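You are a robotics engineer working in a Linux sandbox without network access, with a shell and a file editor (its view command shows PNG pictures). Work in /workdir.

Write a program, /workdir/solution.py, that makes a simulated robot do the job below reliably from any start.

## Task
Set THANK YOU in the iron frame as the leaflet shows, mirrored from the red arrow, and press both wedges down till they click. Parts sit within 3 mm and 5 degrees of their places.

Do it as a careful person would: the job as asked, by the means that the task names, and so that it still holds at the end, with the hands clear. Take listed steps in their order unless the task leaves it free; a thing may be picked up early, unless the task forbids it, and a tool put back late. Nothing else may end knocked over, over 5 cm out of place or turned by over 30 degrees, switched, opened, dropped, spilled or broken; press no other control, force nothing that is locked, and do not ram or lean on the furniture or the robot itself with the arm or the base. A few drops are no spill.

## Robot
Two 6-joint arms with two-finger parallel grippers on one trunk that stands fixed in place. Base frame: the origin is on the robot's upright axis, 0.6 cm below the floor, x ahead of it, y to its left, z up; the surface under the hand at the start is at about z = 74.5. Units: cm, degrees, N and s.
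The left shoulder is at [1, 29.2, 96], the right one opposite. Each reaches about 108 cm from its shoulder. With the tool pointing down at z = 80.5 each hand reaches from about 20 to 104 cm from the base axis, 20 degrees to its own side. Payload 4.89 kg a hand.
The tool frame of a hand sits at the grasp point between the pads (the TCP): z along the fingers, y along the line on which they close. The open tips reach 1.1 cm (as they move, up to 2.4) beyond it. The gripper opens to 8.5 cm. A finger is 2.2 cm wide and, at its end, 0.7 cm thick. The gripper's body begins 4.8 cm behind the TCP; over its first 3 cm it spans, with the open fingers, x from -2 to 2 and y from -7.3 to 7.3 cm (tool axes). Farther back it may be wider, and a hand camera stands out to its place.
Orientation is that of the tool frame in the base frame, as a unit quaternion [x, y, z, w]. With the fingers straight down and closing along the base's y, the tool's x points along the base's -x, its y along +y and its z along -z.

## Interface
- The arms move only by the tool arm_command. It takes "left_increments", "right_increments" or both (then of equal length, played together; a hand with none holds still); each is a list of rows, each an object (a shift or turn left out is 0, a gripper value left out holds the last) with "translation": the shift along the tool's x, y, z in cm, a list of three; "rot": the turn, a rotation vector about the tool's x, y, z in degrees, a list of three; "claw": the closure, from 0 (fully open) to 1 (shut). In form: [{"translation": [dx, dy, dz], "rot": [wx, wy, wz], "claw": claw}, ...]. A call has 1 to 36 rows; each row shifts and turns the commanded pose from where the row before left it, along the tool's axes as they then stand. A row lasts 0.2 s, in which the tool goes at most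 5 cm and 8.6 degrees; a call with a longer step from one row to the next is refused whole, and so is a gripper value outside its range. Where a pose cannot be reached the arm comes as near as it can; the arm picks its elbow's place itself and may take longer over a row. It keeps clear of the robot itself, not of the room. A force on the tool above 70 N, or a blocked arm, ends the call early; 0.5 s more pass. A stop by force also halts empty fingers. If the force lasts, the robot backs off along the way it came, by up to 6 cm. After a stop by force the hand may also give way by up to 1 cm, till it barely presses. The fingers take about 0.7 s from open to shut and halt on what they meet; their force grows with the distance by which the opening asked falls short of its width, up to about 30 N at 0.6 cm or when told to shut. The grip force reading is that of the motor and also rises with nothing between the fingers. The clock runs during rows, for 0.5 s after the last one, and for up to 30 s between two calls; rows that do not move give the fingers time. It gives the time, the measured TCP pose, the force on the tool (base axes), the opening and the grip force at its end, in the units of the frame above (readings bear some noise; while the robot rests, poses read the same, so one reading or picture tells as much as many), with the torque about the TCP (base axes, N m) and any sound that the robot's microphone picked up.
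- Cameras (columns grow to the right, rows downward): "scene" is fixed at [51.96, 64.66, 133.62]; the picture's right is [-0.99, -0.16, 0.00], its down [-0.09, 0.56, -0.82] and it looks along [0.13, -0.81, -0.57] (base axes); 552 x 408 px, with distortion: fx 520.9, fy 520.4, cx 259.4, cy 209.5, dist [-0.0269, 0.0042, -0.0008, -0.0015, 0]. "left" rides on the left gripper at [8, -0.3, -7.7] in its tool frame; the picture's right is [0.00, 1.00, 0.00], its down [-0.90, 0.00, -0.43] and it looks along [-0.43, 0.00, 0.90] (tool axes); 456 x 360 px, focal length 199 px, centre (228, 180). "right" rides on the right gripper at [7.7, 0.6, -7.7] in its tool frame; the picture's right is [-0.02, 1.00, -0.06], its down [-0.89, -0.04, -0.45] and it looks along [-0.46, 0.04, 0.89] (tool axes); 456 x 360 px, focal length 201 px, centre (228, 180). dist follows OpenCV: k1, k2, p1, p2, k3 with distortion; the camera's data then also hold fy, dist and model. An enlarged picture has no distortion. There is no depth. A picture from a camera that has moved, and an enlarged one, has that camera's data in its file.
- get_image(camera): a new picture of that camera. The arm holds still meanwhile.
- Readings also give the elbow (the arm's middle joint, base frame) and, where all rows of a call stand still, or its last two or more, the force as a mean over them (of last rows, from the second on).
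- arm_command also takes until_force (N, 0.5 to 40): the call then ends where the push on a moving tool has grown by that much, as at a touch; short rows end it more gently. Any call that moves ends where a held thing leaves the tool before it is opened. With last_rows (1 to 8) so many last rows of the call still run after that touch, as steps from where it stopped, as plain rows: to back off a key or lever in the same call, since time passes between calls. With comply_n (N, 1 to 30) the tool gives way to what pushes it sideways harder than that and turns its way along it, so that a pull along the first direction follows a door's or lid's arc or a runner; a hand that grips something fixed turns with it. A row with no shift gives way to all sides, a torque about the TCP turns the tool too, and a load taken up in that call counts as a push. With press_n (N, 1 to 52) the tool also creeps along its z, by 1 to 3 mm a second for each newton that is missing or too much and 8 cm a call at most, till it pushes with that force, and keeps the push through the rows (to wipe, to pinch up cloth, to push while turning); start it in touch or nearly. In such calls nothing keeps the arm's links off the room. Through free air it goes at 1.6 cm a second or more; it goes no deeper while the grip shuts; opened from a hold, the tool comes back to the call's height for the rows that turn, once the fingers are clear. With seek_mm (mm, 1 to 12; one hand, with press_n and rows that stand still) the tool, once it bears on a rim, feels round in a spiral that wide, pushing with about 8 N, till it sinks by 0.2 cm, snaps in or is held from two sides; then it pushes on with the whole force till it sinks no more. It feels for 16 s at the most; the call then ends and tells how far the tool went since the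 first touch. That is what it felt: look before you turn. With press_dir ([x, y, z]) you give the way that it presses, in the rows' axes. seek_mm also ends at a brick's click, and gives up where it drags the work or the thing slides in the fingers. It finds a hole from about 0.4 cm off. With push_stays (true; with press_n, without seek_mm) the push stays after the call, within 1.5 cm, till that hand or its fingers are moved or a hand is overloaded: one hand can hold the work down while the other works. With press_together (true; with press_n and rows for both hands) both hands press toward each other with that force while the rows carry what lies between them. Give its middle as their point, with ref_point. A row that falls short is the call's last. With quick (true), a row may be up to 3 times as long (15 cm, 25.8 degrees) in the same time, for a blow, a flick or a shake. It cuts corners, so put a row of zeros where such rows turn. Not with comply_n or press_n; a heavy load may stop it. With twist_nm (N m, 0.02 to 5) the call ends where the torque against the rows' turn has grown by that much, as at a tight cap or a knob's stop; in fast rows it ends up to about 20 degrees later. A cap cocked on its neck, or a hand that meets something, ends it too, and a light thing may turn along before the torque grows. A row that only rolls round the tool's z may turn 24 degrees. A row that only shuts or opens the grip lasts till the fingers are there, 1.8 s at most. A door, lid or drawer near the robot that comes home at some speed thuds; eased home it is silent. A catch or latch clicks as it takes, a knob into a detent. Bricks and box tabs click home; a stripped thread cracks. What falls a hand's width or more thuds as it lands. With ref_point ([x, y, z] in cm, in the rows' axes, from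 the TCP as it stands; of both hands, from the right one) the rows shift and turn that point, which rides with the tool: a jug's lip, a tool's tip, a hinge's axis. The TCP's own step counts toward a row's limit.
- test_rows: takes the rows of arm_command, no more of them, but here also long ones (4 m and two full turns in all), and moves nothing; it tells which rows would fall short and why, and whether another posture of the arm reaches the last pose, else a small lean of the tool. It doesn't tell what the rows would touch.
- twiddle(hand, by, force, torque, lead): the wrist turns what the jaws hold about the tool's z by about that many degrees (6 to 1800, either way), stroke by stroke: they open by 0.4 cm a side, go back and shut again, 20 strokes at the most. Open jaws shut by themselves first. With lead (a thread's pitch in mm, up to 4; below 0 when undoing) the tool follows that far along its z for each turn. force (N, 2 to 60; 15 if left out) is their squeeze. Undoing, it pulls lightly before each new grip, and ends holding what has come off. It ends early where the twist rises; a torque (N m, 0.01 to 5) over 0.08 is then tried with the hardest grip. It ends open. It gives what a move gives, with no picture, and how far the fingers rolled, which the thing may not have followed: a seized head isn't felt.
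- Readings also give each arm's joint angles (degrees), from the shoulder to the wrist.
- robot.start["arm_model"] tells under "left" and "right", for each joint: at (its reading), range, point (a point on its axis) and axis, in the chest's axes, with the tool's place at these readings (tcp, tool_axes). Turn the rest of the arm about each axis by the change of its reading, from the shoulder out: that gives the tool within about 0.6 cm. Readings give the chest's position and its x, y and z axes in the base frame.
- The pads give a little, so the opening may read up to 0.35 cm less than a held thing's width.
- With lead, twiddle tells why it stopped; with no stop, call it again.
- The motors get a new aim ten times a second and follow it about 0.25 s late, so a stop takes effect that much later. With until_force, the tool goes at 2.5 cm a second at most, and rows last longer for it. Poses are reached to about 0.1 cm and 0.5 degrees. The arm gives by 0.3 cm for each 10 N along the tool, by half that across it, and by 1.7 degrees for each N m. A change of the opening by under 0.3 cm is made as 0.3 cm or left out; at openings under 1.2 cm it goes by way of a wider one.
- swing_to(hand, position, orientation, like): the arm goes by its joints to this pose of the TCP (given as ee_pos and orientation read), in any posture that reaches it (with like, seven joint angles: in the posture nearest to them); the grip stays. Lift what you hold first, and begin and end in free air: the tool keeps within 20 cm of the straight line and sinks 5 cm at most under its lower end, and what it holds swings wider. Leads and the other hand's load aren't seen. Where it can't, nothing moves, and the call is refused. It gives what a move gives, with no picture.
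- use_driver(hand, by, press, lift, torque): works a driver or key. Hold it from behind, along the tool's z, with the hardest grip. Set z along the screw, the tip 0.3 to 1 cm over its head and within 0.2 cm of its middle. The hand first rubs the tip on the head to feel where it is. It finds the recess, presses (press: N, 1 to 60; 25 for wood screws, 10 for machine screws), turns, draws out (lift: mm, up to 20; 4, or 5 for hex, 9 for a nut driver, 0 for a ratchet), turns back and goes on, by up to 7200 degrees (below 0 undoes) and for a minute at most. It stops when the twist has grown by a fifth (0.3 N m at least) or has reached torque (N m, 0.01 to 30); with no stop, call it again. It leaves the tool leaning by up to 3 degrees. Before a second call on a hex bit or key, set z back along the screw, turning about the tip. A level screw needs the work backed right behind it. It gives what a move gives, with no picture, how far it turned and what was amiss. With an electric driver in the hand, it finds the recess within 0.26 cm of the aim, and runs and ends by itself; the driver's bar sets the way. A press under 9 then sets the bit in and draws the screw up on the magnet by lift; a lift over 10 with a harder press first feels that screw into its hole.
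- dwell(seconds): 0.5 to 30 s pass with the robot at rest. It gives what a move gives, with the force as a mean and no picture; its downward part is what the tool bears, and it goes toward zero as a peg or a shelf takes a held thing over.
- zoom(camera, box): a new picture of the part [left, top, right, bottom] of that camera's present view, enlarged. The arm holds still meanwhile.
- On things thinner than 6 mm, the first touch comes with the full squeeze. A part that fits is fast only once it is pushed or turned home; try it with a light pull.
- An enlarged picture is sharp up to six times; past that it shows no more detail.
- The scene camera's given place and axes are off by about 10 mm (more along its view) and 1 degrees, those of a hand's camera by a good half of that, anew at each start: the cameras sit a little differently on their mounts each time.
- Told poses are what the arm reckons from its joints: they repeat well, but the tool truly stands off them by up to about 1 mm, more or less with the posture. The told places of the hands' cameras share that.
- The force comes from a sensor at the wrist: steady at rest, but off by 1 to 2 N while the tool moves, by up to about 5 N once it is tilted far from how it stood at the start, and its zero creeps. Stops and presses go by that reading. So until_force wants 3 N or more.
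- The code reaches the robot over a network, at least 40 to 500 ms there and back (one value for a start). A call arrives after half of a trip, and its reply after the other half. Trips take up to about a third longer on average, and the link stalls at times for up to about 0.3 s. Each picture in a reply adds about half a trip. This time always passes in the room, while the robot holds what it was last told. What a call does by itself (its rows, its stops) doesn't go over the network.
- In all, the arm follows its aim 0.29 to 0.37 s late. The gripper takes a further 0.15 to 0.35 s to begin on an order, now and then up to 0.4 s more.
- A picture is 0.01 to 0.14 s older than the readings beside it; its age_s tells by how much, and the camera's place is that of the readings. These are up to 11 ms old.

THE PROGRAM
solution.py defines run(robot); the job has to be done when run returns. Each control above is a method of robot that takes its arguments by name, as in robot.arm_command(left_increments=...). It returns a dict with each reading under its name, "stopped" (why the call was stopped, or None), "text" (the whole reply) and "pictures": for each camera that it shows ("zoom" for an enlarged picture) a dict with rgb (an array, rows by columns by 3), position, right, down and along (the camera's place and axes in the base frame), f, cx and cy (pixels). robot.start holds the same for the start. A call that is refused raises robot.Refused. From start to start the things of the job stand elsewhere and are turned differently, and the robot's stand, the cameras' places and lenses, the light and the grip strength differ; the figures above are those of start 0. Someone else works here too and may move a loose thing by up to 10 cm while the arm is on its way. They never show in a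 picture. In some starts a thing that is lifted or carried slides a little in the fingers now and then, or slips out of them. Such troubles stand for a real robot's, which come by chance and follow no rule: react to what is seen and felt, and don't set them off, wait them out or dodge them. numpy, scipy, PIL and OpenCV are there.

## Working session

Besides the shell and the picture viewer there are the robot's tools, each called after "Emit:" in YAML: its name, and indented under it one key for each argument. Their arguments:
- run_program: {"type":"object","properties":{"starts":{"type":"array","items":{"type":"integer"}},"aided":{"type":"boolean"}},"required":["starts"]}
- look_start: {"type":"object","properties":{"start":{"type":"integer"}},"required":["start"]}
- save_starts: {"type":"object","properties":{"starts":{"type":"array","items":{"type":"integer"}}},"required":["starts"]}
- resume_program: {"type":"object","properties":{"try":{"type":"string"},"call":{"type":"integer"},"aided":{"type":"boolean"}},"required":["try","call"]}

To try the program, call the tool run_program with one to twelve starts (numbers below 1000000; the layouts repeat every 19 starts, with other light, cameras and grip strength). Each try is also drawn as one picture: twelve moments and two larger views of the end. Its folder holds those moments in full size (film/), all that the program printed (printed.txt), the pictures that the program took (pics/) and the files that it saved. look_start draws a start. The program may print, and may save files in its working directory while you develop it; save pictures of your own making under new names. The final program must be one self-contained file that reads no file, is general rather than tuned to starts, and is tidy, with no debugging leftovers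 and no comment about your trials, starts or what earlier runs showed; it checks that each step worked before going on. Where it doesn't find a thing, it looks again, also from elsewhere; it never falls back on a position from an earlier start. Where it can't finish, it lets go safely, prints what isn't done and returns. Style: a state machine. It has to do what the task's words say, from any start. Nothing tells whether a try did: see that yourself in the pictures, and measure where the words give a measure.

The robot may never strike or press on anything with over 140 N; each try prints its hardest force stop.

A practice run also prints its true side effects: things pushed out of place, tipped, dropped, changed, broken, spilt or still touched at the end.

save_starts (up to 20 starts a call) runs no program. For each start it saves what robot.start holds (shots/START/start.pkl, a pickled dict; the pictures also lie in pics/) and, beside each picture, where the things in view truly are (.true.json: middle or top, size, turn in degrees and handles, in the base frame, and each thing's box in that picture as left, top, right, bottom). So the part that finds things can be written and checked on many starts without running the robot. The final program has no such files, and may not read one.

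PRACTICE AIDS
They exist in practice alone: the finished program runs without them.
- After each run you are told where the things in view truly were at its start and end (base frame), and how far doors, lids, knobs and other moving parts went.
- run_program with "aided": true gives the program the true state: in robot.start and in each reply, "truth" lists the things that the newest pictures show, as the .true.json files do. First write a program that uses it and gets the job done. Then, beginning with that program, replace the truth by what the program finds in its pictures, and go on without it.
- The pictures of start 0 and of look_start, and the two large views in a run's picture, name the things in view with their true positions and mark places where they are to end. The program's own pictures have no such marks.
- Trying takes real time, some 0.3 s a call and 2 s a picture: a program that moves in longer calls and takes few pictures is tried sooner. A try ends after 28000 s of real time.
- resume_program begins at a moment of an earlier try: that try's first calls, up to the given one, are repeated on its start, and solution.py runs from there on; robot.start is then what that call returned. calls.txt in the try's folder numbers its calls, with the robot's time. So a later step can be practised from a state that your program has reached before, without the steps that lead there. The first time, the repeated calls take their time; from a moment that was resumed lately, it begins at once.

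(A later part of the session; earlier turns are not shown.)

View /workdir/tmp/last.png

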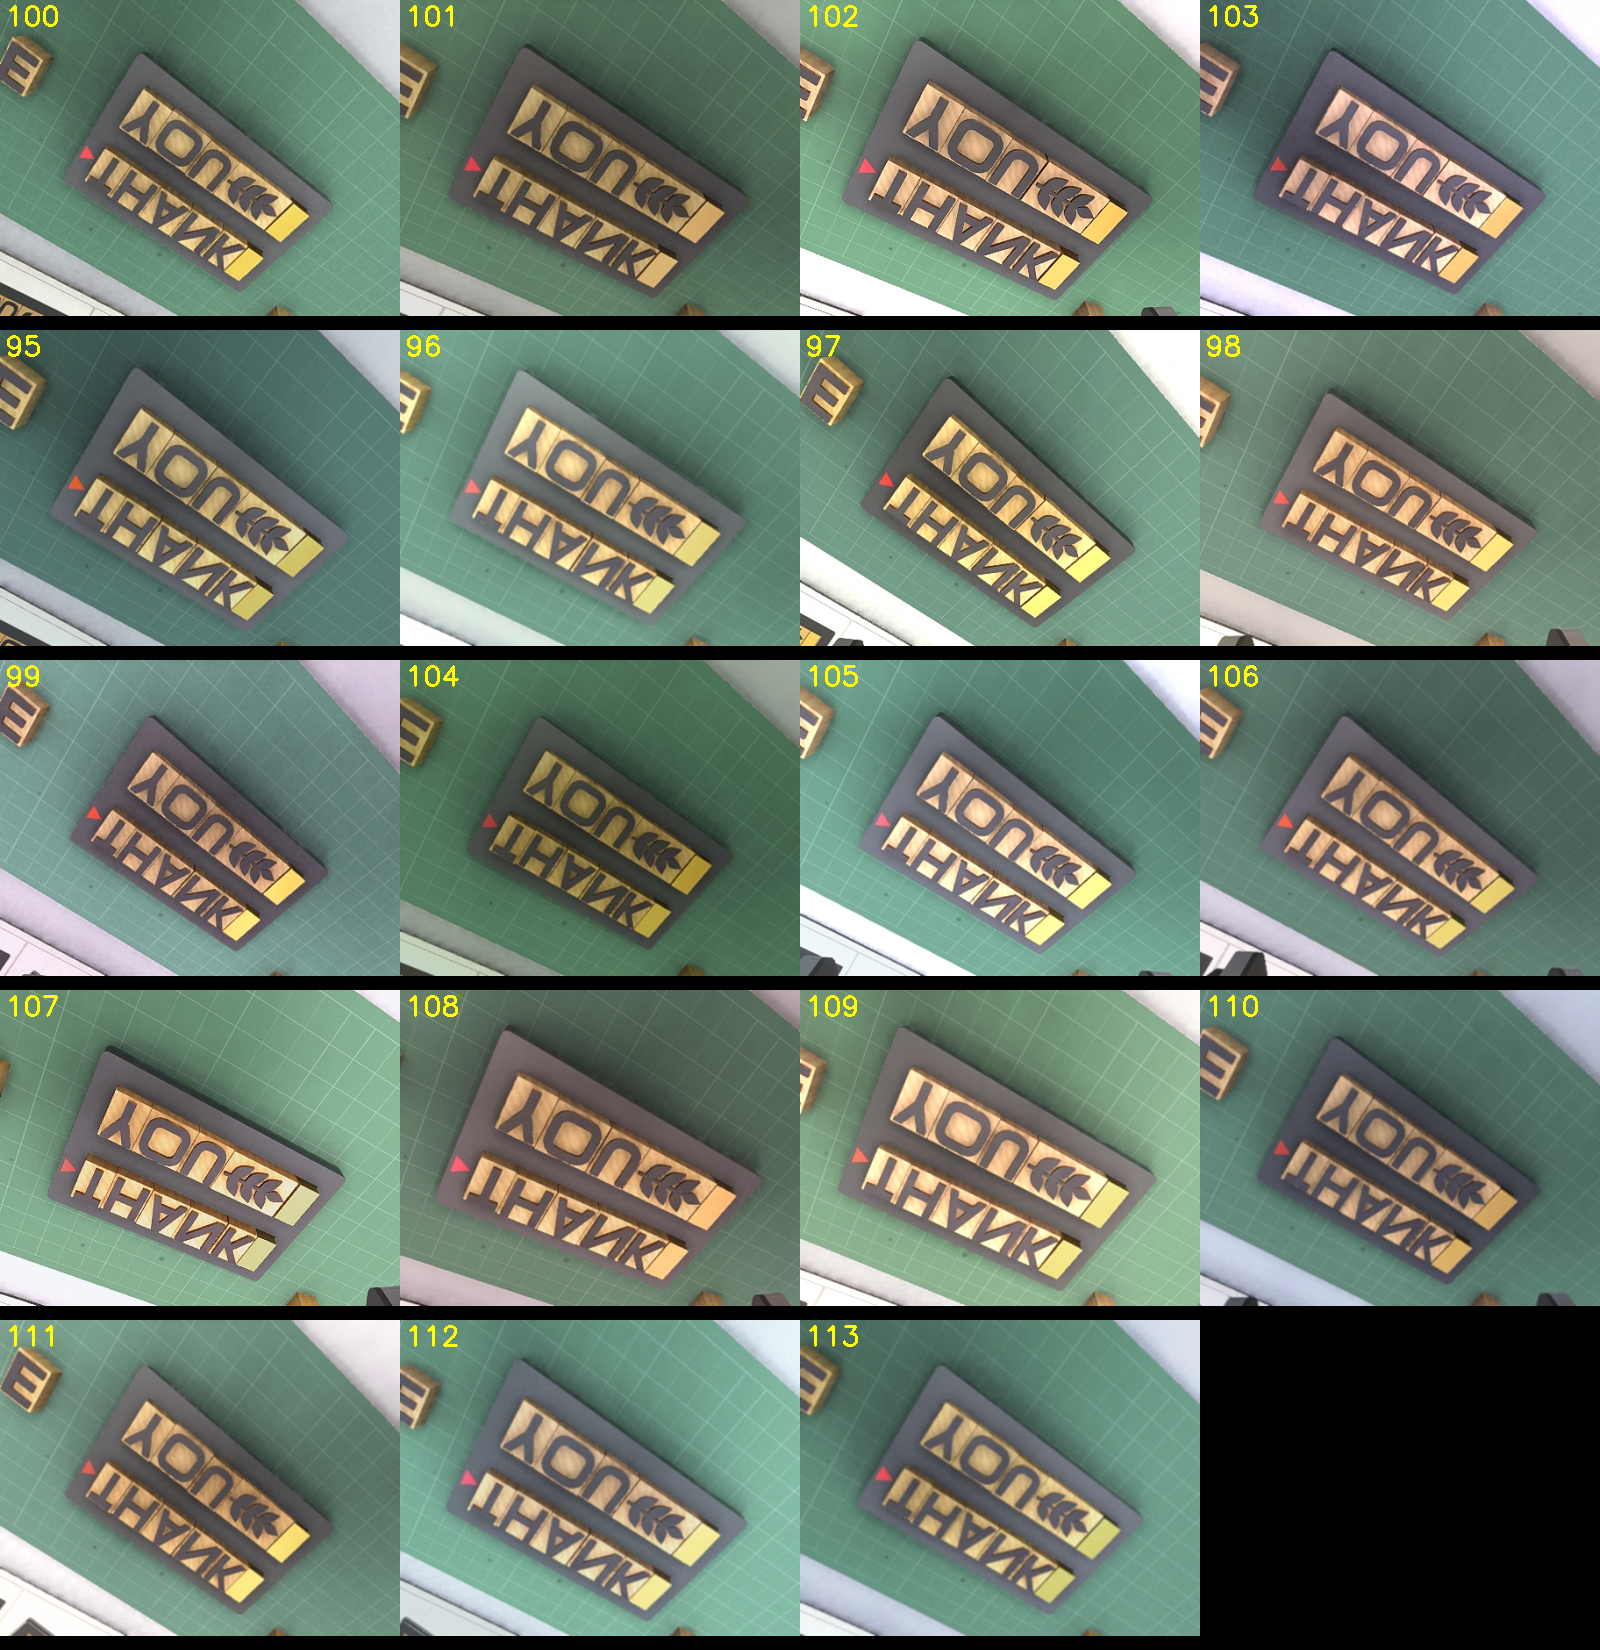

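View /workdir/tmp/b.png

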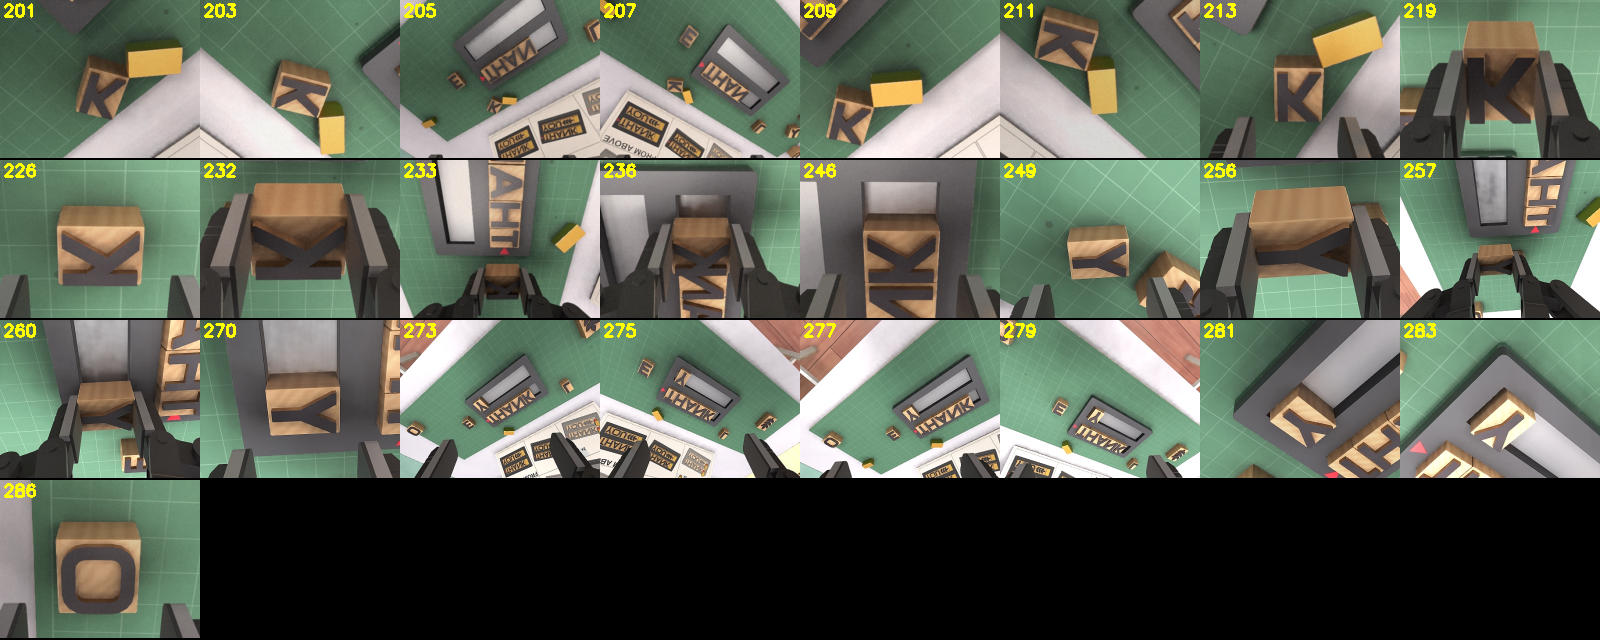

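```bash
cd /workdir && cmp solution.py dev/versions/v045.py && cmp solution.py runs/046_start113/solution.py && echo "final file is the one tested"; grep -n -E "open\(|pickle|truth|import os|import sys|sleep|imwrite|FAULT|TODO|start [0-9]" solution.py; grep -n "print(" solution.py; grep -n "^import\|^from" solution.py
```

```text
final file is the one tested
605:    def shared_print(place):
612:                key=lambda place: shared_print(place).sum())
613:    place = minimize(lambda place: -shared_print(place).sum(), place, method="Nelder-Mead",
615:    shares = np.cumsum(shared_print(place).sum(axis=0))
1328:                print(f"Setback in {state.__name__}: {setback}")
1818:        print("Not done: " + "; ".join(undone) if undone else "THANK YOU is set, and both wedges have clicked.")
7:import contextlib
8:import itertools
9:from collections import Counter, namedtuple
10:from functools import cached_property, lru_cache
12:import cv2
13:import numpy as np
14:from scipy import ndimage
15:from scipy.optimize import least_squares, minimize
16:from scipy.spatial.transform import Rotation
```

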